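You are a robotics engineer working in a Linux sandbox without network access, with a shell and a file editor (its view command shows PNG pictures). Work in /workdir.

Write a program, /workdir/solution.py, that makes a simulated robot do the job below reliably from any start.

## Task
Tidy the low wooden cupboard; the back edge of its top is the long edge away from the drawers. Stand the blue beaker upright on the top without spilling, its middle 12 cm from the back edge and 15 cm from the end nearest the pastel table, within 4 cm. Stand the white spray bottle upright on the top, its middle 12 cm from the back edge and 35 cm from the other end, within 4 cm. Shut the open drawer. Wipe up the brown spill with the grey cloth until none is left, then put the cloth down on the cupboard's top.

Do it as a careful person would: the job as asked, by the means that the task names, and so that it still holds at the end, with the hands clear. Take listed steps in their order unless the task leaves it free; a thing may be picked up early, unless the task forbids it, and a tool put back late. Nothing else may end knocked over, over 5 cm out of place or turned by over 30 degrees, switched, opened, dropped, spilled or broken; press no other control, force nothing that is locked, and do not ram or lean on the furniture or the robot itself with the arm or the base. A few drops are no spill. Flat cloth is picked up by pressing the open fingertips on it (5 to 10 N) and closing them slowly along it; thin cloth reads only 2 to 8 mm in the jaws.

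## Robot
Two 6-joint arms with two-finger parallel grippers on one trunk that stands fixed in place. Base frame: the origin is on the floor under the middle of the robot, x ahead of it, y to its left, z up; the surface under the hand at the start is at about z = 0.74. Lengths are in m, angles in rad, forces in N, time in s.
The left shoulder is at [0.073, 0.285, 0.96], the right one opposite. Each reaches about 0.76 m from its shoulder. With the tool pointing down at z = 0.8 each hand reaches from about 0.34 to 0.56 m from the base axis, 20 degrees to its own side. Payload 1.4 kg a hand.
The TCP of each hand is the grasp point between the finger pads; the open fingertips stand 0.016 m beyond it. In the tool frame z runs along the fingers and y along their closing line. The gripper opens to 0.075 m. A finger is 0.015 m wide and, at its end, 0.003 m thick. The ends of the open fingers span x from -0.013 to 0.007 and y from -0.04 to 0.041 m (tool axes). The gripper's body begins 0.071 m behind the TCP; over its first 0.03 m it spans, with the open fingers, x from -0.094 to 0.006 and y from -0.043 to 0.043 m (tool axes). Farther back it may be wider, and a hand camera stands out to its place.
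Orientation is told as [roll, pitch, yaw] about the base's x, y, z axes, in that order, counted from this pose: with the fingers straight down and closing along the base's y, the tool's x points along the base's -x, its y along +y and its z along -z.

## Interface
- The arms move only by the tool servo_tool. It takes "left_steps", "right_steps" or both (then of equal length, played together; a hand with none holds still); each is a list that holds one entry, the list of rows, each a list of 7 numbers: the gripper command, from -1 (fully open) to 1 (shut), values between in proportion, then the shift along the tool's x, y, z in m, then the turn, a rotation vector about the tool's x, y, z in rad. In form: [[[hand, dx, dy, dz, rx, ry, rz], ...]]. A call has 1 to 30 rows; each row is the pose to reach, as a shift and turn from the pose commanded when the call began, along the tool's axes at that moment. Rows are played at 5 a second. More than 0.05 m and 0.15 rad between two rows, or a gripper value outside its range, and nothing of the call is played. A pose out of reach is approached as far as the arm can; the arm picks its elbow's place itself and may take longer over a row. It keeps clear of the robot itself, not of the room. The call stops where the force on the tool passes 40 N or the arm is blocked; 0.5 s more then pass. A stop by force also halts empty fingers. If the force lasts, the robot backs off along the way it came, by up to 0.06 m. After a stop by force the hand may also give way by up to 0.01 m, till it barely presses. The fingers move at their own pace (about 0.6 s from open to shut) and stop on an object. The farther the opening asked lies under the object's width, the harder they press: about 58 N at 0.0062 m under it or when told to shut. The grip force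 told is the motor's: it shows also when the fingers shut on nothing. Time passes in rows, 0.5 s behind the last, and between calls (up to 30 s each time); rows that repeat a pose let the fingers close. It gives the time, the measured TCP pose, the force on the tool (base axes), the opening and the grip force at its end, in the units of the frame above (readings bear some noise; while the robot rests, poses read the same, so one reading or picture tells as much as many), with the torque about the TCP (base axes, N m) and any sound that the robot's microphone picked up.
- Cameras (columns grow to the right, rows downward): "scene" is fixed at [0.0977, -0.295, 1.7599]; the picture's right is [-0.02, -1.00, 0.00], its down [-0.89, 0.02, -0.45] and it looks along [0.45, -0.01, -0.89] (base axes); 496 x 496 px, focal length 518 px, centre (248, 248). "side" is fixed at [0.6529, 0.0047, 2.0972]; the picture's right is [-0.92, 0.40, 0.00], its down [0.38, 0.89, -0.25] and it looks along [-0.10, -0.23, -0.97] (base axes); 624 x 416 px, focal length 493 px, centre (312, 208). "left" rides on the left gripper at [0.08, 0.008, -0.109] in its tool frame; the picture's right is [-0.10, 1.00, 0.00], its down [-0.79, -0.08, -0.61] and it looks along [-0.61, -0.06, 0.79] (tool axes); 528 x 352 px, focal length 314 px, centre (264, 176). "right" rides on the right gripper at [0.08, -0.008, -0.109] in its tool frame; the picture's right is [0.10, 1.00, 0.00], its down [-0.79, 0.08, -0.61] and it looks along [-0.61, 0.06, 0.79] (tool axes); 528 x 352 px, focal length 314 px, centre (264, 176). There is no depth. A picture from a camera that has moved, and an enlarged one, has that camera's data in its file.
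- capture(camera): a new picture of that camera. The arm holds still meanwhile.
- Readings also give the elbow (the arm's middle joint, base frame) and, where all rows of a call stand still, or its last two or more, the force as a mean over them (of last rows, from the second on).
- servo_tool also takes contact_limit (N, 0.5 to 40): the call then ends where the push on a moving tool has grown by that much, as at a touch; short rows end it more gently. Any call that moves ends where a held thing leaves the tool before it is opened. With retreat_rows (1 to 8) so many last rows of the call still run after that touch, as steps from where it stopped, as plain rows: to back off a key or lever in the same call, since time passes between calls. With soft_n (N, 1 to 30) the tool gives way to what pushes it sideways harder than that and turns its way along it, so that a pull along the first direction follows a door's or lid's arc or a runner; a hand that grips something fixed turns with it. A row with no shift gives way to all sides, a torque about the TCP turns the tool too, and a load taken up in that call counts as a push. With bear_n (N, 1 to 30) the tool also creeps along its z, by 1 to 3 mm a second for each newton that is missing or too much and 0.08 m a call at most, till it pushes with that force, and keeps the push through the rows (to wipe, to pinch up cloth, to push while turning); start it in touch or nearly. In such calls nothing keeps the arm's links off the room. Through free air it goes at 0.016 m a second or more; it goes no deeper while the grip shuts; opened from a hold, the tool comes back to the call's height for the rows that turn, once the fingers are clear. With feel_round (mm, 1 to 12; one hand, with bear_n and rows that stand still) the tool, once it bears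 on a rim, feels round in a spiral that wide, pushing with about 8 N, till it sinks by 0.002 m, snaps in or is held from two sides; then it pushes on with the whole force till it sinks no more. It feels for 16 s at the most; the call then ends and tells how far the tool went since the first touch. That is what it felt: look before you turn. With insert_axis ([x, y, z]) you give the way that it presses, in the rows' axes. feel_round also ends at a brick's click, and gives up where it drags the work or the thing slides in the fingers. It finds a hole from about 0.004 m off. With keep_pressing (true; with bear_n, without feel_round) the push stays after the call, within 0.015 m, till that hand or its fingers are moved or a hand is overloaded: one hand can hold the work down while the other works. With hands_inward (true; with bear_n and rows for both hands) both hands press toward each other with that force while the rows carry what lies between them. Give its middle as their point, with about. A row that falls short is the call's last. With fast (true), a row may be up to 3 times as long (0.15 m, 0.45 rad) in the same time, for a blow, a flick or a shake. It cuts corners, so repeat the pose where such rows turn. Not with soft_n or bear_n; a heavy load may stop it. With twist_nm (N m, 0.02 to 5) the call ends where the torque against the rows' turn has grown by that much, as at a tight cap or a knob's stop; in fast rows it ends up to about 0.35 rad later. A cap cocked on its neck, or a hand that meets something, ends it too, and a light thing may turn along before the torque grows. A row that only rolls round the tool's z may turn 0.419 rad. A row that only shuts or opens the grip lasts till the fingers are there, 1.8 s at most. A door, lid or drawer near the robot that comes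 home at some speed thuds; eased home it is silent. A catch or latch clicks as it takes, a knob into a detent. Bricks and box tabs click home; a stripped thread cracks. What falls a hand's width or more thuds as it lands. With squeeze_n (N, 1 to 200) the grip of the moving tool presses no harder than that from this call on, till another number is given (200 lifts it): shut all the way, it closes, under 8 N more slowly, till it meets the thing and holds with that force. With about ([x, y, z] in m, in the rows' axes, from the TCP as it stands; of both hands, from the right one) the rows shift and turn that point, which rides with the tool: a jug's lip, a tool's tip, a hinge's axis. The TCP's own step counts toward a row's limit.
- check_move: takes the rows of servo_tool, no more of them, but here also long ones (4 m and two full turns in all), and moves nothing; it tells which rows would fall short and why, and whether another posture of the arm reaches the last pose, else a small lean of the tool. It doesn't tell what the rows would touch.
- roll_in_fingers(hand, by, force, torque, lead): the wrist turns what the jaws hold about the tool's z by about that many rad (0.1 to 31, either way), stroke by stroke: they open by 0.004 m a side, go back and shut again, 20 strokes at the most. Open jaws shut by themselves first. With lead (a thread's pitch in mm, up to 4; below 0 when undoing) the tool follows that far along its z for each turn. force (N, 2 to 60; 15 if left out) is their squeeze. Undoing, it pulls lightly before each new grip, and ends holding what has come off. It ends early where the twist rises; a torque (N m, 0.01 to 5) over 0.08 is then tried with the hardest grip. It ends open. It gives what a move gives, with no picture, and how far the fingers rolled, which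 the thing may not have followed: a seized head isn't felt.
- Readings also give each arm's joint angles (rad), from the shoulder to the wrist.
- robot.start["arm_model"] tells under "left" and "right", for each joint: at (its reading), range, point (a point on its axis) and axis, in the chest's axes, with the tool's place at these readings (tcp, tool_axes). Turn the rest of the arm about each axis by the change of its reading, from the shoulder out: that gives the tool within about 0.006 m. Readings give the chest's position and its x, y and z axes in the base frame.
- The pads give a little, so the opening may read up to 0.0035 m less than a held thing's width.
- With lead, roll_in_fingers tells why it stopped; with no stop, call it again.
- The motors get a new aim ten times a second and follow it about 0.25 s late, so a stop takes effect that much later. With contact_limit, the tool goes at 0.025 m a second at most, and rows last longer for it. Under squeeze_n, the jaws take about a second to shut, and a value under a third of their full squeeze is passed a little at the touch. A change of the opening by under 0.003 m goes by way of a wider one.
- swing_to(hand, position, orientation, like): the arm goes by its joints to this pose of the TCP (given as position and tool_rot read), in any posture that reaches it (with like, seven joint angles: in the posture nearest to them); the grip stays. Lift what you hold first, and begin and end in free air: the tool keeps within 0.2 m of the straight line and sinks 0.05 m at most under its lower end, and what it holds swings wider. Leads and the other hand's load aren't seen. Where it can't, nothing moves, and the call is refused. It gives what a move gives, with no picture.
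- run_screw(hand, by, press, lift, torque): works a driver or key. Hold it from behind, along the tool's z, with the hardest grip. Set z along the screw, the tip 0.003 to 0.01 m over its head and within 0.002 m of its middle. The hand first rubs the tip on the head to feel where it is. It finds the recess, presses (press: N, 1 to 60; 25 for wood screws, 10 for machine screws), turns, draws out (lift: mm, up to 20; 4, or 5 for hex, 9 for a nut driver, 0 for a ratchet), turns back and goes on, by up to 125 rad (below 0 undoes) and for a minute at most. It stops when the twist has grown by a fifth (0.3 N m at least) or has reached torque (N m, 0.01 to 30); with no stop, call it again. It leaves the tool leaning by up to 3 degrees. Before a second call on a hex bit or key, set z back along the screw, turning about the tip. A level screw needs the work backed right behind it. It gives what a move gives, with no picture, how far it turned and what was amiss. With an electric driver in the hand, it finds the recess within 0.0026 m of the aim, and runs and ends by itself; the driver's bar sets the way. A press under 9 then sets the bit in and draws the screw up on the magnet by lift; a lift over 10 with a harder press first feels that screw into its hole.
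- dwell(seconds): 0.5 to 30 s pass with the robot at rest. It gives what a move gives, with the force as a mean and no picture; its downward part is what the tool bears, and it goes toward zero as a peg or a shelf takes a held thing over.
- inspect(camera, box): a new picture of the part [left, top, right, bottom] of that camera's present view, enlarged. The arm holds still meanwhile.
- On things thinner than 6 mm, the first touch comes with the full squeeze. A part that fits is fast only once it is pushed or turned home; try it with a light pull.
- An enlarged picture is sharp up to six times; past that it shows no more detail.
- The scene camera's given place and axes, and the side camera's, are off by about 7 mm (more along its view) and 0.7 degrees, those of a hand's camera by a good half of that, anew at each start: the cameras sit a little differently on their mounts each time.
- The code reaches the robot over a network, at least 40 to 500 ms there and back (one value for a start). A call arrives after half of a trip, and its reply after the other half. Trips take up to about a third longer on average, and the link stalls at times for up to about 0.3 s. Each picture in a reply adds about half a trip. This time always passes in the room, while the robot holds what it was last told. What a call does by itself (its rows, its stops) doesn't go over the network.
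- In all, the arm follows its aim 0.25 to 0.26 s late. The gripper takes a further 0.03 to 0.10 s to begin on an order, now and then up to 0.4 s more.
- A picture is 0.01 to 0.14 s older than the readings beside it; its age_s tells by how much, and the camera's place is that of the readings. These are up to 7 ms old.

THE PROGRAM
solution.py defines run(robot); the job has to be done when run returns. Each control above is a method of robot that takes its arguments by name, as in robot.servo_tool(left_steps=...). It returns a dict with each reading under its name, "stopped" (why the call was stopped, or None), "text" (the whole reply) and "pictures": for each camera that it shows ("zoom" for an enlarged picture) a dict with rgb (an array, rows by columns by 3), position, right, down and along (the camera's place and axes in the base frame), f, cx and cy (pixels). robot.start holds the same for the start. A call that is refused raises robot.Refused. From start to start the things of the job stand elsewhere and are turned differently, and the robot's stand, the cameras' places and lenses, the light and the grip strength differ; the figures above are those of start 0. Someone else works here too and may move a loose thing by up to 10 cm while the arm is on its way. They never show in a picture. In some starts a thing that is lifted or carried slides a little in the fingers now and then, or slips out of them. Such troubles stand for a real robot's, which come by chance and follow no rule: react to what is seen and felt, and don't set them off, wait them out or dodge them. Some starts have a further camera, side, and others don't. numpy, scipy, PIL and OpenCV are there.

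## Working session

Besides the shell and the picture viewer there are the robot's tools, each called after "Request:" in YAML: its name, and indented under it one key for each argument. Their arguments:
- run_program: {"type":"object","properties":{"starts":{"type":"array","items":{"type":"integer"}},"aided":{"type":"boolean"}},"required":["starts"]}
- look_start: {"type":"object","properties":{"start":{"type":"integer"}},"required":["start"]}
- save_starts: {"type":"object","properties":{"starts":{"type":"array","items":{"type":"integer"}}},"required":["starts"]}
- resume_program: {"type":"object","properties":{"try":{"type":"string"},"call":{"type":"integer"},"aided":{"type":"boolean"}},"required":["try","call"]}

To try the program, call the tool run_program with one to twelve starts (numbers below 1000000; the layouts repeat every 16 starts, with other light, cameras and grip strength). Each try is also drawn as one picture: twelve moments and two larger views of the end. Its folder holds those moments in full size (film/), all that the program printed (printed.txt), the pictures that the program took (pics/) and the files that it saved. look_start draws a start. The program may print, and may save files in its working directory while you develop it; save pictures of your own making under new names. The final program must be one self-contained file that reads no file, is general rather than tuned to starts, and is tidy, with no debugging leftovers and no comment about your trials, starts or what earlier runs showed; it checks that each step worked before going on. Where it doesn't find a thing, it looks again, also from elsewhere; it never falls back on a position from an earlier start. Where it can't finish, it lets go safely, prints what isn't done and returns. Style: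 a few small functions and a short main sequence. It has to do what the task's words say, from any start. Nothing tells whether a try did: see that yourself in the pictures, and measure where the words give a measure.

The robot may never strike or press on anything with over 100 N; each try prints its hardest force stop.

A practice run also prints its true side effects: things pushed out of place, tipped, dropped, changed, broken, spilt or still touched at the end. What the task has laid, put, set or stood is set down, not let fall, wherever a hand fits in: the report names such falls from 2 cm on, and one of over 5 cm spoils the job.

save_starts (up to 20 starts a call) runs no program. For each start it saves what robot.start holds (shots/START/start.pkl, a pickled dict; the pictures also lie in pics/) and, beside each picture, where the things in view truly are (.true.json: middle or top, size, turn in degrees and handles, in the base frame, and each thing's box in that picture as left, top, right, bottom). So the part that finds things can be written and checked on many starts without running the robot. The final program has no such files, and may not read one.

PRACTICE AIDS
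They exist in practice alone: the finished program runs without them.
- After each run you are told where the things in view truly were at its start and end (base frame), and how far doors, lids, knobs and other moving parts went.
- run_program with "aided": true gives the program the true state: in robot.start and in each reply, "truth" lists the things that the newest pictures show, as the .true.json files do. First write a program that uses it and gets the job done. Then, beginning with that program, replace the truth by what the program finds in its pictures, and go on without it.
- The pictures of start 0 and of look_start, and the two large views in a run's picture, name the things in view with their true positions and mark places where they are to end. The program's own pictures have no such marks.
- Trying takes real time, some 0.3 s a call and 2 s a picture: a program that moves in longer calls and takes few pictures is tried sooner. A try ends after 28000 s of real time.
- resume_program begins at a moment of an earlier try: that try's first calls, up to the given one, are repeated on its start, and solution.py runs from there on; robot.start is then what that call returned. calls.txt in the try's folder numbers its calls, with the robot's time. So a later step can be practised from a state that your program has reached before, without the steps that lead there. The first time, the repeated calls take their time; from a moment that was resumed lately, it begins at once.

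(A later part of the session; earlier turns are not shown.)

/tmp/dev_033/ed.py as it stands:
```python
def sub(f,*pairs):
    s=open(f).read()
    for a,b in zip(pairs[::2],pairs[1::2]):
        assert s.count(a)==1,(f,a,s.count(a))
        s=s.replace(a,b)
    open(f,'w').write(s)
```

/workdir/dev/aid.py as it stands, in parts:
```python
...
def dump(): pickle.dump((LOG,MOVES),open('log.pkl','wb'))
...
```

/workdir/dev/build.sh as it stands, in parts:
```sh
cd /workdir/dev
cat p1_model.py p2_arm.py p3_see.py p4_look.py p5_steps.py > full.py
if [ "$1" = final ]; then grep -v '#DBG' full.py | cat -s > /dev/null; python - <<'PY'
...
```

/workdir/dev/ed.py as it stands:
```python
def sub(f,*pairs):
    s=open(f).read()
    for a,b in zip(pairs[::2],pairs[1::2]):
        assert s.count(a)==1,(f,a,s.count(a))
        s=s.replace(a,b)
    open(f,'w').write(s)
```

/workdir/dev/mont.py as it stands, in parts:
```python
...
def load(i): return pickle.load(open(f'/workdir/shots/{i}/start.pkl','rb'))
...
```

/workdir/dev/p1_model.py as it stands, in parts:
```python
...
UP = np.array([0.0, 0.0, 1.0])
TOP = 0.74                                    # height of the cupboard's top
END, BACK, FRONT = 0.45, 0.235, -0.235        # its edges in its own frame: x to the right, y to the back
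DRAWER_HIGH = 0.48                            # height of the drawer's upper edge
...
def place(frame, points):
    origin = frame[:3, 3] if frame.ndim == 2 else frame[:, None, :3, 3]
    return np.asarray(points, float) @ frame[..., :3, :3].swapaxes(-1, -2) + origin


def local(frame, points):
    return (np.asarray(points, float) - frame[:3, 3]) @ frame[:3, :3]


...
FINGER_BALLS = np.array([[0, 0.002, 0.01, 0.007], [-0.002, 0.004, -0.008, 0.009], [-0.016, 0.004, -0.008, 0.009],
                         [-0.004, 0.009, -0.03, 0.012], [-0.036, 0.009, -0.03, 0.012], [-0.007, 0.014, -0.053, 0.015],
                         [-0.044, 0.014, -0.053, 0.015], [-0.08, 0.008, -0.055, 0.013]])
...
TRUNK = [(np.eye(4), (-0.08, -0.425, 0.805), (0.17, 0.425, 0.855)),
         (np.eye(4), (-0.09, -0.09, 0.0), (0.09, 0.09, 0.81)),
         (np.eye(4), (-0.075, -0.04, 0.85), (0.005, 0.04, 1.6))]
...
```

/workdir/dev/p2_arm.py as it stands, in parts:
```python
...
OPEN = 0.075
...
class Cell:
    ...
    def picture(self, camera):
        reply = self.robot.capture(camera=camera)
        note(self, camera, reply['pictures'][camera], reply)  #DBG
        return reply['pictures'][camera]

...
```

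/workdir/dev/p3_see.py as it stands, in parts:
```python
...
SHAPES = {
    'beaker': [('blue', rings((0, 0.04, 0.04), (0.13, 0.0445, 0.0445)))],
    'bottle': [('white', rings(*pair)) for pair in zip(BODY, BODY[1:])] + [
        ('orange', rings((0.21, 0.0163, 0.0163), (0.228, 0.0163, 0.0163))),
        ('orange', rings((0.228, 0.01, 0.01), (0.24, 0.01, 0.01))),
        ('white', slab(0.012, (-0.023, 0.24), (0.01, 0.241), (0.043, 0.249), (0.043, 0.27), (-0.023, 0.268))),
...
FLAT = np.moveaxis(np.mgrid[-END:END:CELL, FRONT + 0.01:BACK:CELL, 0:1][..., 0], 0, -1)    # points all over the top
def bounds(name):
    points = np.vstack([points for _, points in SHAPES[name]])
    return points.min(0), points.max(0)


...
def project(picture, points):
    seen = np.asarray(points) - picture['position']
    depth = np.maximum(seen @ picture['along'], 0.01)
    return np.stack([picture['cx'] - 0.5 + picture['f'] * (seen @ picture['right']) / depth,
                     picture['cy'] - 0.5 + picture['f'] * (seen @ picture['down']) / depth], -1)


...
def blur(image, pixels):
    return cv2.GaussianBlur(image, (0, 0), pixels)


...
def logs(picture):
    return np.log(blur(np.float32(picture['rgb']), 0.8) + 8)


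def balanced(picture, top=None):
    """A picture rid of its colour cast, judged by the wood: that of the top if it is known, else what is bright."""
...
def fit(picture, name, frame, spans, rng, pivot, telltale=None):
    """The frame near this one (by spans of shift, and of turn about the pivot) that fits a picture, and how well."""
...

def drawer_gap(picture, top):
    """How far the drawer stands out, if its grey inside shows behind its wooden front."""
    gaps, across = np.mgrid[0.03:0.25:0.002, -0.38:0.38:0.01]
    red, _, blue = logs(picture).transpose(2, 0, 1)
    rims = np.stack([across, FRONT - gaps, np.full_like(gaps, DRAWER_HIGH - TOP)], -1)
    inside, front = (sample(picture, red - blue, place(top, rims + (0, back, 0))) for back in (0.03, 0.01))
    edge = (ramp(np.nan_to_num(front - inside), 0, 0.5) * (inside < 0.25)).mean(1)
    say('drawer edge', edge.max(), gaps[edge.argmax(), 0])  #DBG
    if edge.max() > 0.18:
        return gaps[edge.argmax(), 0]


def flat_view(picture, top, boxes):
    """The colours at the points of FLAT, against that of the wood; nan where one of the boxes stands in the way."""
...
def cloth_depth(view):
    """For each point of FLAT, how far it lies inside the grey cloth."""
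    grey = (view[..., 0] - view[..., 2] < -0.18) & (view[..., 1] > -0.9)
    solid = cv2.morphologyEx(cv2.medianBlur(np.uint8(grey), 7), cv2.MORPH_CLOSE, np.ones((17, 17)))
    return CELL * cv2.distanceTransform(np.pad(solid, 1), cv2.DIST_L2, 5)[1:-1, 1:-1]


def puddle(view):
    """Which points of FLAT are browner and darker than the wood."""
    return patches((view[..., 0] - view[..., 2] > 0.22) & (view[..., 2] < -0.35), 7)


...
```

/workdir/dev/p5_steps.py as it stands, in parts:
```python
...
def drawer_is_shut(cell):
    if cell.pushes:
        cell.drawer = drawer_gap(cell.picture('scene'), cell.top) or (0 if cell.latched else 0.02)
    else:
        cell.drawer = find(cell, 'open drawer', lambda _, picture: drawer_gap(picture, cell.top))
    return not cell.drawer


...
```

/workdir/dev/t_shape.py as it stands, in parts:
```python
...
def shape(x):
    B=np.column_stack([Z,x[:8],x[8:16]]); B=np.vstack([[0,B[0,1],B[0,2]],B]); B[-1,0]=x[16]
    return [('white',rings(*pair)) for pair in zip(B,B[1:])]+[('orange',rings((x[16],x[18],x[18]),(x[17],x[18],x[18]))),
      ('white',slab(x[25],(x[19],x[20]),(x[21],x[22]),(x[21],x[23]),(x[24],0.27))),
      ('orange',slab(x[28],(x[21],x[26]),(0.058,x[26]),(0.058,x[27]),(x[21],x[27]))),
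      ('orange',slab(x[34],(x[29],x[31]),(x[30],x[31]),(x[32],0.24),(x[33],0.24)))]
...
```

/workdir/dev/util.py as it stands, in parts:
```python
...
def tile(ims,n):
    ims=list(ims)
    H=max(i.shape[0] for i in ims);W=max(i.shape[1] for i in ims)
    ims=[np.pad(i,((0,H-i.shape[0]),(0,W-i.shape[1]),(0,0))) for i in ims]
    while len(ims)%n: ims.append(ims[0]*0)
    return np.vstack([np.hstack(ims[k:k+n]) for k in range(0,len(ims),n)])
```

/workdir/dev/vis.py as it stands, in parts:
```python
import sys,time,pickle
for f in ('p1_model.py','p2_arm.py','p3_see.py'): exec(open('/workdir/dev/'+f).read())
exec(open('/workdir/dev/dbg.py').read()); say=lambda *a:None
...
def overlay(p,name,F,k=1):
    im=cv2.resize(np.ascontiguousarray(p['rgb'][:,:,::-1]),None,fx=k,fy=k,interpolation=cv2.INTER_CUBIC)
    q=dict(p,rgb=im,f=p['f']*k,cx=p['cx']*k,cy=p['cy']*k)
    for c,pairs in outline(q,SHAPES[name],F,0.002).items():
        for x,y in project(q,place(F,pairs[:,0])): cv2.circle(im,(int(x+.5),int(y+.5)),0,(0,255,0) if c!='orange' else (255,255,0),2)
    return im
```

View /workdir/dev/v.png

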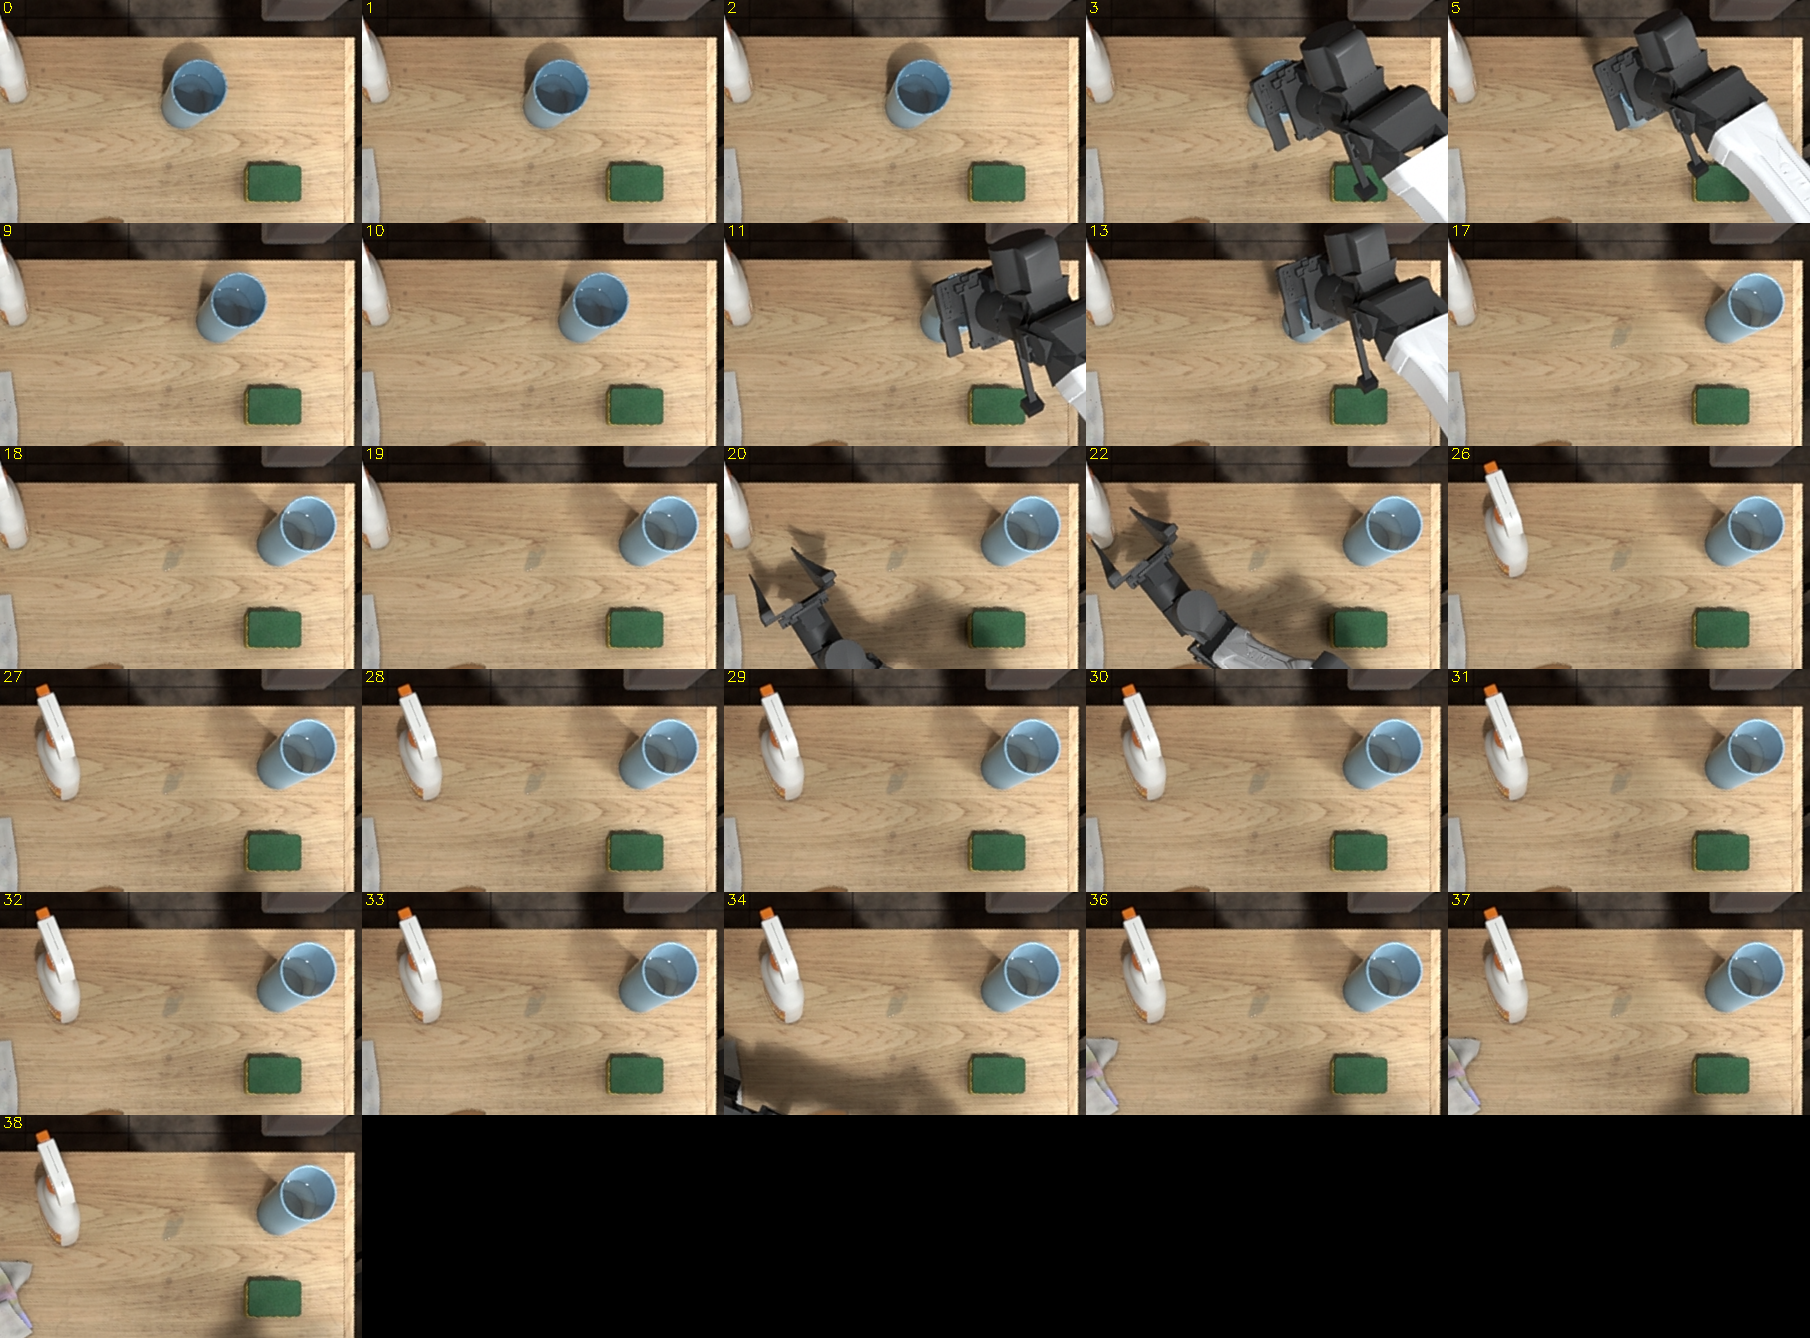

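```bash
cd /workdir/dev; export OMP_NUM_THREADS=1; grep -H -B1 'held thing' ../runs/0[34]*_start*/trace.txt | cut -c9-150; cat > t_rest.py <<'EOF'
exec(open('vis.py').read())
S=pickle.load(open('/tmp/set2.pkl','rb')); out=[]
said=[]; say=lambda *a: said.append(a)
for k,p,top,m,T,F in S:
    p=balanced(p,top); said.clear(); drawer_gap(p,top); e,g=said[0][1:]
    v=flat_view(p,top,[(top@np.linalg.inv(T)@F[n],*bounds(n)) for n in F]+TRUNK[:1]); d=cloth_depth(v)
    n,lab,sz,_=cv2.connectedComponentsWithStats(np.uint8(puddle(v))); sp=FLAT[lab==1+sz[1:,4].argmax()] if n>1 else np.zeros((1,3))
    out.append((k,e,g,d.max(),FLAT[d>0.9*d.max()].mean(0)[:2],len(sp),sp.mean(0)[:2],np.sort(sz[1:,4])[::-1][1:2]))
print('open, weakest'); [print(o[0],round(o[1],2),round(o[2],3)) for o in sorted((o for o in out if o[0][-1]!='z'),key=lambda o:o[1])[:12]]
print('gap off',[(o[0],round(float(o[1]),2),round(float(o[2]),3)) for o in out if o[0][-1]!='z' and abs(o[2]-0.1)>0.013])
print('shut, strongest',[(o[0],round(float(o[1]),2),round(float(o[2]),3)) for o in sorted((o for o in out if o[0][-1]=='z'),key=lambda o:-o[1])[:6]])
print('spill size',np.percentile([o[5] for o in out if o[0][-1]!='z'],[0,2,5,50,95,100]))
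for o in out:
    if o[0][-1]!='z' and (o[5]<1500 or o[5]>3200 or np.linalg.norm(o[6]-(-.02,-.13))>0.03): print(o)
print('cloth',sorted((round(float(o[3]),3),o[0]) for o in out if o[0][-1] in 'az')[:5])
EOF
python t_rest.py 2>/dev/null
```

```text
031_start7/trace.txt-    l 2 t 202.9 [0.2445, 0.5761, 0.76] err [-3.  3. 12.] F [-2.8, -3.4, 12.5] gap 0.0752 q [ 0.98  0.56  2.04  0.38  0.01
031_start7/trace.txt:    l 29 t 211.0 [0.2455, 0.5771, 0.7628] err [-2.  4.  3.] F [-2.8, -1.8, 3.5] gap 0.0084 q [ 0.98  0.56  2.04  0.39  0.

033_start67/trace.txt-    r 16 t 184.6 [0.8211, -0.2748, 0.8889] err [-0. -0.  4.] F [-18.4, -1.2, 6.1] gap 0.041 q [ 0.06  1.44  0.72 -0.68 -
033_start67/trace.txt:    r 30 t 189.7 [0.7595, -0.2916, 1.0315] err [ 30.   7. 143.] F [-3.8, -0.1, 0.0] gap 0.0001 q [ 0.02  1.03  1.31 -1.2

035_start1/trace.txt-    l 2 t 323.3 [0.3593, 0.3353, 0.7637] err [ 2. -2. 11.] F [-3.5, 0.2, 14.2] gap 0.0748 q [ 0.13  0.47  2.18  0.34 -0.0
035_start1/trace.txt:    l 29 t 330.4 [0.3586, 0.3251, 0.7642] err [  1. -12.   0.] F [-2.9, -0.1, 1.1] gap 0.0169 q [ 0.11  0.47  2.18  0.34 

035_start10/trace.txt-    r 16 t 200.5 [0.7463, -0.3903, 0.8952] err [-0. -3.  3.] F [8.4, -3.9, 0.3] gap 0.0497 q [-0.34  1.39  0.72 -0.58  1
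035_start10/trace.txt:    r 30 t 204.1 [0.7074, -0.4091, 1.0373] err [ 78.  21. 142.] F [-3.2, 0.7, 2.2] gap 0.0 q [-0.32  0.87  1.46 -1.11  0

036_start0/trace.txt-    r 2 t 400.8 [0.3654, -0.2509, 0.7644] err [-2. -2. 12.] F [-9.5, 2.1, 31.0] gap 0.0744 q [ 0.17  0.31  2.51 -0.18 -0.
036_start0/trace.txt:    r 29 t 408.6 [0.3727, -0.2584, 0.7683] err [  5. -10.   4.] F [-3.1, 0.3, 2.7] gap 0.0129 q [ 0.15  0.3   2.51 -0.19 

036_start10/trace.txt-    r 1 t 110.5 [0.6507, -0.534, 0.879] err [ 1. -1.  1.] F [-5.3, 2.1, -0.3] gap 0.0049 q [-0.38  1.    0.9   0.44  0.0
036_start10/trace.txt:    r 30 t 114.4 [0.5477, -0.6253, 0.923] err [143.  80.  45.] F [-4.8, 2.2, -0.9] gap 0.0 q [-0.58  0.67  1.36  0.23 -0

041_start149/trace.txt-    r 3 t 422.5 [0.5911, -0.4373, 0.7556] err [ 4. -0. 14.] F [-1.9, 0.7, 8.0] gap 0.0749 q [-0.26  1.12  1.03  0.6   0
041_start149/trace.txt:    r 29 t 430.6 [0.5988, -0.4331, 0.7584] err [11.  4.  3.] F [1.8, -0.1, -0.5] gap 0.0126 q [-0.25  1.12  1.01  0.59 

041_start153/trace.txt-    l 2 t 310.6 [0.2582, 0.5846, 0.7601] err [ 0. -3. 15.] F [-3.0, -3.4, 14.1] gap 0.0746 q [ 0.96  0.61  1.95  0.44 -
041_start153/trace.txt:    l 29 t 316.4 [0.2581, 0.5858, 0.7627] err [-0. -2.  3.] F [-1.7, -1.9, 1.4] gap 0.0099 q [ 0.96  0.6   1.95  0.44  

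043_start163/trace.txt-    r 1 t 73.1 [0.567, -0.4211, 0.8614] err [ 2. -2.  1.] F [-1.7, 0.9, 1.3] gap 0.005 q [-0.22  0.79  1.22  0.68 -0.05
043_start163/trace.txt:    r 30 t 77.7 [0.5127, -0.5051, 0.8937] err [51. 47. 33.] F [-4.9, 1.9, -0.7] gap 0.0 q [-0.42  0.62  1.38  0.64 -0.0

044_start10/trace.txt-    r 3 t 290.9 [0.6166, -0.1694, 0.7679] err [-0.  4. 12.] F [-5.0, -1.9, 6.8] gap 0.0744 q [ 0.23  1.16  0.9   0.63 -0
044_start10/trace.txt:    r 29 t 299.6 [0.6148, -0.1692, 0.7702] err [-2.  5.  2.] F [-2.6, 0.4, 1.9] gap 0.006 q [ 0.23  1.15  0.91  0.64 -0.

045_start135/trace.txt-    l 2 t 281.4 [0.2546, 0.577, 0.7602] err [-5.  3. 15.] F [0.1, -2.0, 14.9] gap 0.0749 q [ 0.97  0.63  1.92  0.51  0.
045_start135/trace.txt:    l 29 t 289.6 [0.2533, 0.577, 0.7628] err [-7.  3.  3.] F [-1.6, -2.5, 2.3] gap 0.0081 q [ 0.97  0.62  1.92  0.52  0
open, weakest
045_start185a 0.08 0.034
185 0.08 0.032
1047 0.09 0.072
045_start191a 0.2 0.114
1033 0.24 0.094
1017 0.25 0.092
1113 0.26 0.104
2018 0.27 0.094
2001 0.27 0.094
7 0.28 0.104
27 0.28 0.096
2023 0.28 0.09
gap off [('17', 0.29, 0.084), ('185', 0.08, 0.032), ('1047', 0.09, 0.072), ('1065', 0.39, 0.086), ('1129', 0.41, 0.086), ('2021', 0.66, 0.114), ('2035', 0.34, 0.114), ('042_start17a', 0.36, 0.086), ('043_start165a', 0.51, 0.114), ('045_start185a', 0.08, 0.034), ('045_start191a', 0.2, 0.114)]
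shut, strongest [('043_start173z', 0.19, 0.09), ('041_start158z', 0.17, 0.094), ('041_start153z', 0.15, 0.09), ('041_start144z', 0.15, 0.092), ('044_start175z', 0.14, 0.21), ('044_start67z', 0.11, 0.076)]
spill size [1229.   1728.96 1917.2  2150.5  2326.9  2378.  ]
('1', np.float32(0.42980823), np.float64(0.088), np.float32(0.1005), array([-0.284, -0.082]), 1229, array([-0.002, -0.119]), array([], dtype=int32))
('2039', np.float32(0.42126626), np.float64(0.094), np.float32(0.111), array([-0.277, -0.078]), 1486, array([-0.005, -0.124]), array([], dtype=int32))
cloth [(0.043, '043_start161z'), (0.046, '045_start28z'), (0.049, '045_start160z'), (0.05, '044_start175z'), (0.051, '044_start150z')]
```

```bash
cd /workdir/dev; export OMP_NUM_THREADS=1; cat > t_dr2.py <<'EOF'
exec(open('vis.py').read())
S={s[0]:s for s in pickle.load(open('/tmp/set2.pkl','rb'))}; ims=[]
for k in sys.argv[1:]:
    _,p,top,m,T,F=S[k]; im=np.ascontiguousarray(p['rgb'][:,:,::-1])
    for x,y in project(p,place(top,np.linspace((-.38,FRONT-.09,DRAWER_HIGH-TOP),(.38,FRONT-.09,DRAWER_HIGH-TOP),12))): cv2.circle(im,(int(x),int(y)),1,(0,255,0),-1)
    cv2.putText(im,k,(2,490),0,0.5,(0,255,255),1); ims.append(im)
cv2.imwrite('v.png',tile(ims,4))
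EOF
python t_dr2.py 043_start173z 041_start158z 041_start153z 041_start144z 1047 045_start191a 1033 1017; grep -n 'drawer edge\|aligned' ../runs/045_start185/trace.txt ../runs/045_start191/trace.txt
```

```text
../runs/045_start185/trace.txt:1:drawer edge 0.24652885 0.09
../runs/045_start185/trace.txt:8:drawer edge 0.1803755 0.09
../runs/045_start185/trace.txt:116:drawer edge 0.15885153 0.09
../runs/045_start185/trace.txt:118:aligned 0.21 [ 0.   0.2 -0.3]
../runs/045_start185/trace.txt:119:drawer edge 0.7767965 0.10200000000000001
../runs/045_start185/trace.txt:158:drawer edge 0.12454365 0.036
../runs/045_start191/trace.txt:1:drawer edge 0.4764835 0.112
../runs/045_start191/trace.txt:9:drawer edge 0.20325485 0.114
../runs/045_start191/trace.txt:142:drawer edge 0.20805408 0.114
../runs/045_start191/trace.txt:179:drawer edge 0.053463943 0.114
```

View /workdir/dev/v.png

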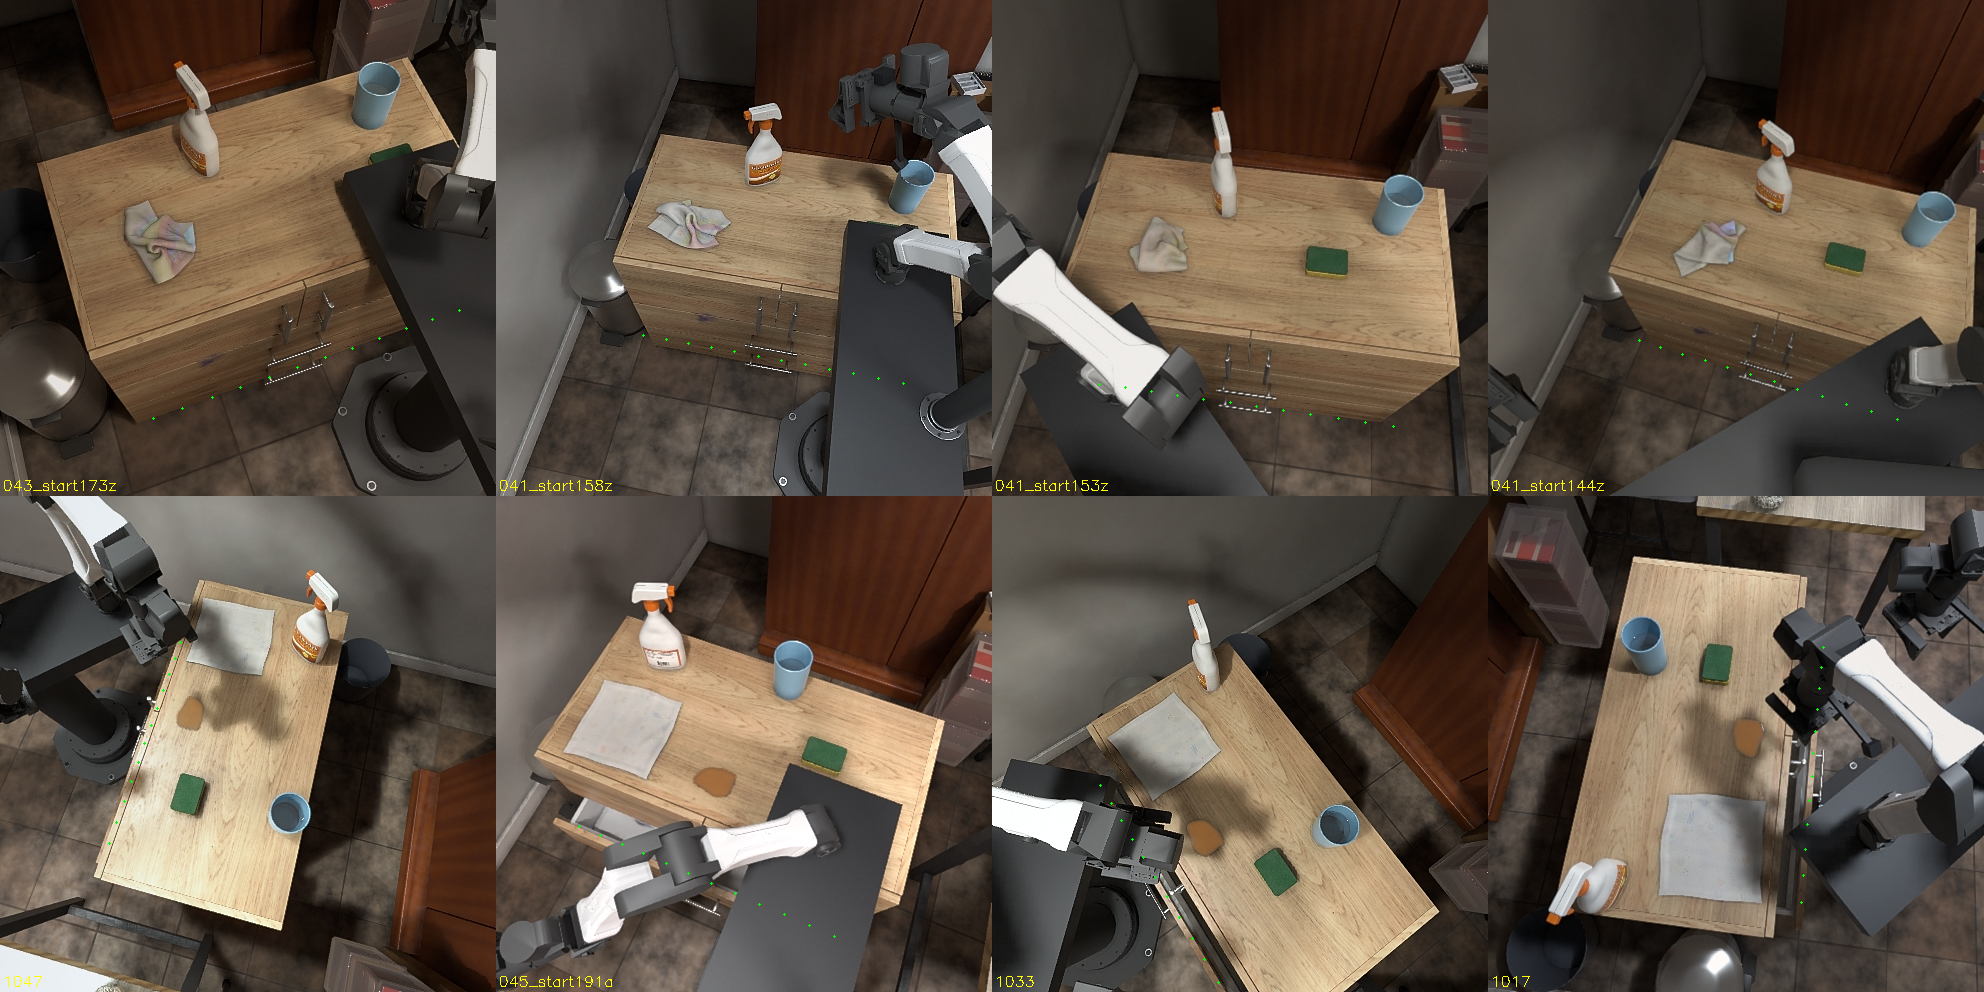

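```bash
cd /workdir/dev; export OMP_NUM_THREADS=1; python - <<'EOF'
from ed import sub
sub('p3_see.py','''if its grey inside shows behind its wooden front."""''','''if its grey inside shows behind its wooden front, beside the handles."""''',
'''(inside < 0.25)).mean(1)''','''(inside < 0.25))[:, np.abs(across[0]) > 0.13].mean(1)''')
EOF
python t_rest.py 2>/dev/null | head -16; cat x_views.py; cat t_al.py
```

```text
open, weakest
28 0.1 0.1
27 0.1 0.034
32 0.11 0.094
185 0.11 0.032
045_start185a 0.12 0.034
1047 0.12 0.072
2018 0.12 0.09
2007 0.14 0.102
2035 0.14 0.116
2019 0.15 0.102
1017 0.15 0.088
2025 0.16 0.1
gap off [('1', 0.46, 0.086), ('17', 0.3, 0.084), ('27', 0.1, 0.034), ('33', 0.27, 0.086), ('185', 0.11, 0.032), ('1047', 0.12, 0.072), ('1065', 0.37, 0.084), ('1129', 0.41, 0.086), ('2021', 0.59, 0.114), ('2035', 0.14, 0.116), ('042_start17a', 0.36, 0.086), ('043_start165a', 0.45, 0.114), ('045_start185a', 0.12, 0.034)]
shut, strongest [('044_start175z', 0.21, 0.212), ('045_start170z', 0.11, 0.14), ('043_start173z', 0.1, 0.236), ('045_start160z', 0.09, 0.038), ('041_start155z', 0.07, 0.2), ('043_start168z', 0.07, 0.15)]
spill size [1229.   1728.96 1917.2  2150.5  2326.9  2378.  ]

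def run(robot):
    cell = Cell(robot)
    survey(cell, robot.start['pictures']['scene'])
    park(cell)
    try:
        for picture, top in views(cell):
            known = dict(cell.things)
            say('VIEW', len(LOG) - 1, picture['position'])
            spot_all(cell, picture) if top is cell.top else [spot(cell, n, picture, top) for n in SHAPES]
            cell.things = known if top is not cell.top else cell.things
            see_cloth(cell, picture, top)
            s = see_spill(cell, picture, top)
            say('spill', None if s is None else (s.sum(), FLAT[s].mean(0)))
            drawer_gap(picture, top)
            park(cell)
    finally:
        dump()
import sys,time,os
exec(open('full.py').read()); exec(open('dbg.py').read())
from util import tile
np.set_printoptions(precision=3,suppress=True)
OUT=[]
say=lambda *a:OUT.append(a)
rng=np.random.default_rng(0); ims=[]
for d in sys.argv[1:]:
    L=pickle.load(open(f'/workdir/runs/{d}/log.pkl','rb'))[0]
    top=find_top(L[0][2],rng)[0]; ref={}
    for l in L:
        pic=l[2]; OUT.clear()
        if l[1]!='scene': pic=aligned(pic,top,0.025 if l[1]=='side' else 0.12,rng)
        if pic is None: print(d,l[0],l[1],'NONE',OUT[0][1:]); continue
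        row=[]
        for n in ('beaker','bottle'):
            r=search(pic,n,top); f,m=fit(pic,n,r,(0.015,0.015,0,0,0,0.3),rng,r[:3,3]); p=local(top,f[:3,3])[:2]
            ref.setdefault(n,p); row.append(f'{n} {m:.2f} {(1000*(p-ref[n])).round()}')
        print(d,l[0],l[1],OUT[0][1:] if OUT else '',*row)
        if l[1]!='scene':
            im=np.ascontiguousarray(pic['rgb'][:,:,::-1]); c=np.array([(-END,FRONT,0),(-END,BACK,0),(END,BACK,0),(END,FRONT,0),(-END,FRONT,0)])
            P=place(top,np.vstack([np.linspace(a,b,60) for a,b in zip(c,c[1:])]))
            for q,col in ((l[2],(0,0,255)),(pic,(0,255,0))):
                for x in project(q,P): 
                    if abs(x).max()<2000: cv2.circle(im,tuple(map(int,x)),2,col,-1)
            im=cv2.resize(im,(330,220),interpolation=cv2.INTER_AREA); cv2.putText(im,f'{d[9:]}:{l[0]} {l[1]}',(2,214),0,0.5,(0,255,255),1); ims.append(im)
cv2.imwrite('v.png',tile(ims,5))
```

```bash
cd /workdir/dev; export OMP_NUM_THREADS=1; python - <<'EOF'
from ed import sub
sub('p3_see.py','''if its grey inside shows behind its wooden front, beside the handles."""''','''if its grey inside shows behind its wooden front along this share of it."""''',
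'''(inside < 0.25))[:, np.abs(across[0]) > 0.13].mean(1)''','''(inside < 0.25)).mean(1)''','def drawer_gap(picture, top):','def drawer_gap(picture, top, share=0.18):','if edge.max() > 0.18:','if edge.max() > share:')
sub('p5_steps.py',"drawer_gap(cell.picture('scene'), cell.top) or (0 if cell.latched else 0.02)","drawer_gap(cell.picture('scene'), cell.top, share) or unseen",
'''    if cell.pushes:
''','''    """Whether the catch has clicked and the drawer does not show as open."""
    if cell.pushes:
        share, unseen = (0.3, 0) if cell.latched else (0.18, 0.02)
''')
EOF
cat > t_hb.py <<'EOF'
"""cast judged from each hand picture, per run and camera"""
import glob
exec(open('vis.py').read())
S={s[0]:s for s in pickle.load(open('/tmp/set2.pkl','rb'))}; H=[]
for k in S:
    if k[-1]!='a': continue
    L=pickle.load(open(f'/workdir/runs/{k[:-1]}/log.pkl','rb'))[0]; top=S[k][2]; out={}
    tr=open(f'/workdir/runs/{k[:-1]}/trace.txt').read().split('\n')
    for l in L:
        if l[1] in ('left','right'):
            nxt=tr[tr.index(f'PIC {l[0]} {l[1]} []')+1]
            if not nxt.startswith('sight'): continue
            b=balanced(l[2],top); g=np.log(np.float64(b['rgb']).sum((0,1))/np.float64(l[2]['rgb']).sum((0,1)))
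            out.setdefault(l[1],[]).append(nxt.split()[1][:2]+'%+.2f'%(g[2]-g[0])); H.append((k,l[0],l[2],nxt,l[3][l[1]]))
    print(k,*[c[0]+' '+' '.join(v) for c,v in out.items()])
pickle.dump(H,open('/tmp/hands.pkl','wb'))
EOF
python t_hb.py
```

```text
045_start135a l be+0.00 be+0.00 bo+0.00 bo+0.00
041_start138a r be-0.09 be+0.00 bo+0.00 bo+0.00
041_start143a r be+0.10 be+0.11 bo+0.00 bo+0.00
041_start144a r be+0.13 be+0.09 bo+0.00 bo+0.00
042_start148a
042_start149a
044_start150a r be-0.06 be-0.04 bo+0.00 bo+0.00
041_start153a l be+0.00 be+0.00 bo+0.00 bo+0.00
041_start155a r be+0.14 be+0.14 bo+0.00 bo+0.00
041_start158a r be-0.04 be-0.05 bo+0.00 bo+0.00
042_start17a
042_start18a
042_start24a
042_start26a
042_start50a
044_start67a r be-0.05 be-0.08 bo+0.00 bo+0.00
045_start160a r be-0.02 be-0.05 bo+0.00 bo+0.00
043_start161a l be+0.00 be+0.00 bo+0.00 bo+0.00
045_start162a r be-0.04 be-0.04 bo+0.00 bo+0.00
043_start163a r be+0.04 be+0.02 be+0.04 be+0.05 bo+0.00 bo+0.00
043_start164a r be-0.03 be-0.03 bo+0.00 bo+0.00
043_start165a r be+0.04 be+0.03 bo+0.00 bo+0.00
045_start166a r be-0.05 be-0.06 bo+0.00 bo+0.00
043_start168a r be+0.02 be+0.00 bo+0.00 bo+0.00
043_start173a r be+0.08 be+0.06 bo+0.00 bo+0.00
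044_start175a r be+0.12 be+0.12 bo+0.00 bo+0.00
045_start10a r be+0.07 be-0.27 bo+0.00 bo+0.00
044_start169a l be+0.00 be+0.00 bo+0.00 bo+0.00
045_start170a r be+0.03 be-0.28 bo+0.00 bo+0.00
044_start23a l be+0.00 be+0.00 be+0.00 be+0.00 be+0.00 be+0.00 bo+0.00 bo+0.00
045_start28a r be+0.03 be+0.02 bo+0.00 bo+0.00
045_start181a r be+0.02 be+0.01 bo+0.00 bo+0.00
045_start183a l be+0.00 be+0.00 bo+0.00 bo+0.00
045_start185a l be+0.00 be+0.00
045_start190a r be-0.05 be-0.05 bo+0.00 bo+0.00
045_start191a r be-0.00 be+0.01 bo+0.00 bo+0.00 bo+0.00 bo+0.00
```

```bash
cd /workdir/dev; export OMP_NUM_THREADS=1; cat > t_hc.py <<'EOF'
"""hand fits under synthetic casts"""
exec(open('vis.py').read())
if len(sys.argv)>1: exec(open(sys.argv[1]).read())
else: prep=lambda p,tool:p
S={s[0]:s for s in pickle.load(open('/tmp/set2.pkl','rb'))}; H=pickle.load(open('/tmp/hands.pkl','rb'))
J=[];cnt={}
for h in H:
    n=h[3].split()[1]; cnt[h[0],n]=cnt.get((h[0],n),0)+1
    if cnt[h[0],n]<=2 or '23a' in h[0]: J.append(h)
def one(h):
    k,idx,p,line,tool=h; n=line.split()[1]; F=S[k][5][n]; piv=F[:3,3]+(0.12 if n=='beaker' else 0.16)*UP; out=[]
    for cast in ((0,0,0),(0.17,0,-0.14),(-0.17,0,0.14),(0.14,0,0.14),(-0.14,0,-0.14)):
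        q=prep({**p,'rgb':np.uint8(np.clip(p['rgb']*np.exp(cast),0,255))},tool)
        G,m=fit(q,n,F,[.055,.055,.055,.12,.12,0.2],np.random.default_rng(len(out)),piv); out.append((m,place(G,local(F,piv))-piv,G))
    return out
from multiprocessing import Pool
with Pool(2) as P: A=P.map(one,J,2)
pickle.dump((J,A),open('/tmp/hc.pkl','wb'))
for n in ('beaker','bottle'):
    B=[a for h,a in zip(J,A) if n in h[3]]; M=np.array([[o[0] for o in a] for a in B]); D=np.array([[np.linalg.norm(o[1]-a[0][1]) for o in a] for a in B])
    print(n,len(B),'match min/5/50',*np.percentile(M,[0,5,50],axis=0),'\n  shift 50/90/100',*np.percentile(D,[50,90,100],axis=0))
EOF
time timeout 570 python t_hc.py
```

```text
beaker 62 match min/5/50 [ 0.251 -0.     0.251  0.26   0.104] [0.408 0.    0.384 0.415 0.369] [0.678 0.375 0.778 0.676 0.677] 
  shift 50/90/100 [0.    0.01  0.005 0.    0.   ] [0.    0.026 0.039 0.001 0.001] [0.    0.043 0.081 0.001 0.03 ]
bottle 56 match min/5/50 [0.196 0.221 0.15  0.199 0.182] [0.216 0.247 0.159 0.22  0.202] [0.329 0.34  0.25  0.338 0.314] 
  shift 50/90/100 [0.    0.002 0.002 0.001 0.001] [0.    0.007 0.005 0.002 0.002] [0.    0.018 0.011 0.009 0.012]
real	1m53.329s
user	3m23.708s
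sys	0m15.232s
```

```bash
cd /workdir/dev; export OMP_NUM_THREADS=1; cat > t_hd.py <<'EOF'
exec(open('vis.py').read())
J,A=pickle.load(open('/tmp/hc.pkl','rb')); ims=[]
pick=[(h,a) for h,a in zip(J,A) if '23a' in h[0]]+[(h,a) for h,a in zip(J,A) if h[0] in('041_start155a','045_start170a')]
for h,a in pick:
    k,idx,p,line,tool=h; im=overlay(p,line.split()[1],a[0][2])
    f=FINGER_BALLS[:,:3]+(0,OPEN/2,0)
    for x,y in project(p,place(tool,np.vstack([f,f*(1,-1,1)]))): cv2.circle(im,(int(x),int(y)),2,(0,0,255),-1)
    cv2.putText(im,f'{k} {idx} {a[0][0]:.2f} {a[0][1]}',(2,14),0,0.5,(0,255,255),1); cv2.putText(im,line,(2,30),0,0.45,(0,255,255),1); ims.append(cv2.resize(im,None,fx=.9,fy=.9,interpolation=cv2.INTER_AREA))
cv2.imwrite('v.png',tile(ims,4))
EOF
python t_hd.py
```

```text
(no output)
```

View /workdir/dev/v.png

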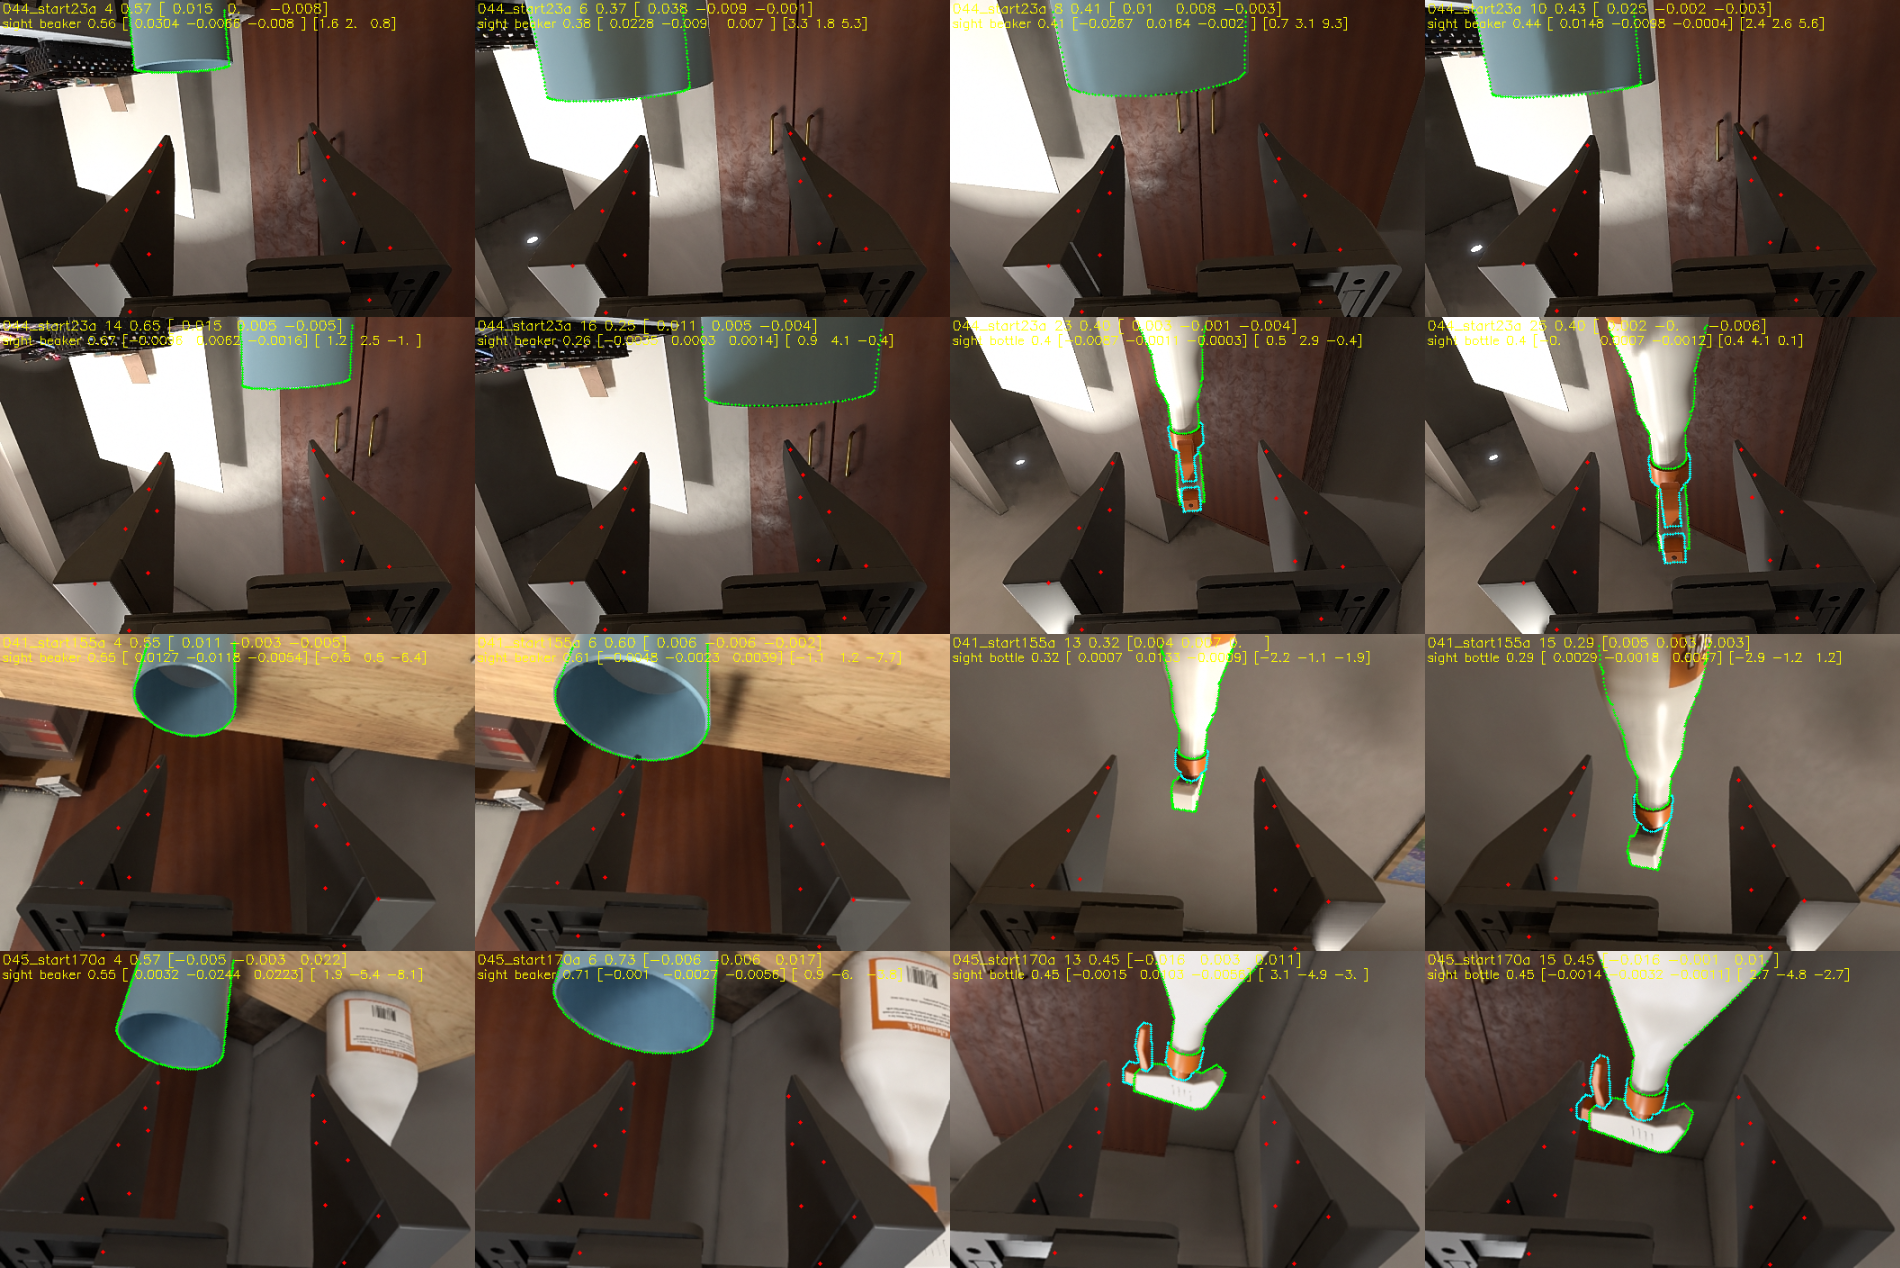

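```bash
cd /workdir/dev; export OMP_NUM_THREADS=1; cat > t_he.py <<'EOF'
exec(open('vis.py').read())
S={s[0]:s for s in pickle.load(open('/tmp/set2.pkl','rb'))}
J,A=pickle.load(open('/tmp/hc.pkl','rb')); ref={}; E=[]; B=[]
def ests(p):
    L=blur(logs(p),2); out=[]
    for part in (L[len(L)//2:],L[-len(L)//5:]):
        v=part[(part[...,1]>3.4)&(part.max(-1)<5.5)]; c=-np.diff(v); w=c.sum(1)
        for q in (3,10,25): out.append(np.median(c[w<np.percentile(w,q)],0))
    return np.array(out)
for h,a in zip(J,A):
    k,idx,p,line,tool=h
    if k not in ref:
        b=balanced(p,S[k][2]); g=np.log(np.float64(b['rgb']).sum((0,1))/np.float64(p['rgb']).sum((0,1))); ref[k]=np.array([-g[0],g[2]]) if g.any() else None
    if ref[k] is not None: E.append((line.split()[1],ests(p)-ref[k]))
    if 'beaker' in line:
        m=np.zeros(p['rgb'].shape[:2],np.uint8); cv2.fillConvexPoly(m,cv2.convexHull(np.int32(project(p,place(a[0][2],SHAPES['beaker'][0][1])))),1)
        ring=(cv2.erode(m,np.ones((7,7)))>0)&(cv2.erode(m,np.ones((15,15)))==0); c=-np.diff(blur(logs(p),1.5))-ests(p)[1]; ci=c[ring]
        co=c[(cv2.dilate(m,np.ones((60,60)))>0)&(cv2.dilate(m,np.ones((9,9)))==0)]
        B.append([*np.percentile(ci[:,0],[50,90]),*np.percentile(ci[:,1],[50,90]),*np.percentile(co[:,0],[5,50]),*np.percentile(co[:,1],[5,50]),np.percentile(logs(p)[ring][:,1],10)])
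print('cast std',np.std([r for r in ref.values() if r is not None],0))
for n in ('beaker','bottle'):
    e=np.array([x for m,x in E if m==n]); print(n); print(np.hstack([e.mean(0),e.std(0)]))
print('in rg50 rg90 gb50 gb90 | out rg5 rg50 gb5 gb50 | green10'); print(np.percentile(B,[0,10,50,90,100],axis=0))
EOF
python t_he.py
```

```text
cast std [0.032 0.037]
beaker
[[-0.026 -0.014  0.012  0.01 ]
 [-0.008 -0.002  0.013  0.015]
 [ 0.026  0.03   0.017  0.02 ]
 [-0.028 -0.016  0.012  0.01 ]
 [-0.025 -0.014  0.012  0.01 ]
 [-0.008 -0.002  0.014  0.015]]
bottle
[[-0.021 -0.051  0.021  0.058]
 [ 0.005  0.009  0.016  0.018]
 [ 0.037  0.043  0.013  0.018]
 [-0.012 -0.012  0.018  0.016]
 [ 0.001 -0.002  0.019  0.02 ]
 [ 0.031  0.036  0.019  0.023]]
in rg50 rg90 gb50 gb90 | out rg5 rg50 gb5 gb50 | green10
[[-0.339 -0.277 -0.179 -0.142 -0.117 -0.039 -0.058 -0.014  4.007]
 [-0.318 -0.17  -0.166 -0.059 -0.003  0.067 -0.027  0.042  4.259]
 [-0.292 -0.115 -0.141 -0.037  0.065  0.347  0.059  0.272  4.514]
 [-0.17  -0.088 -0.071  0.02   0.144  0.565  0.182  0.389  4.841]
 [-0.119 -0.016  0.022  0.062  0.191  0.599  0.27   0.44   5.007]]
```

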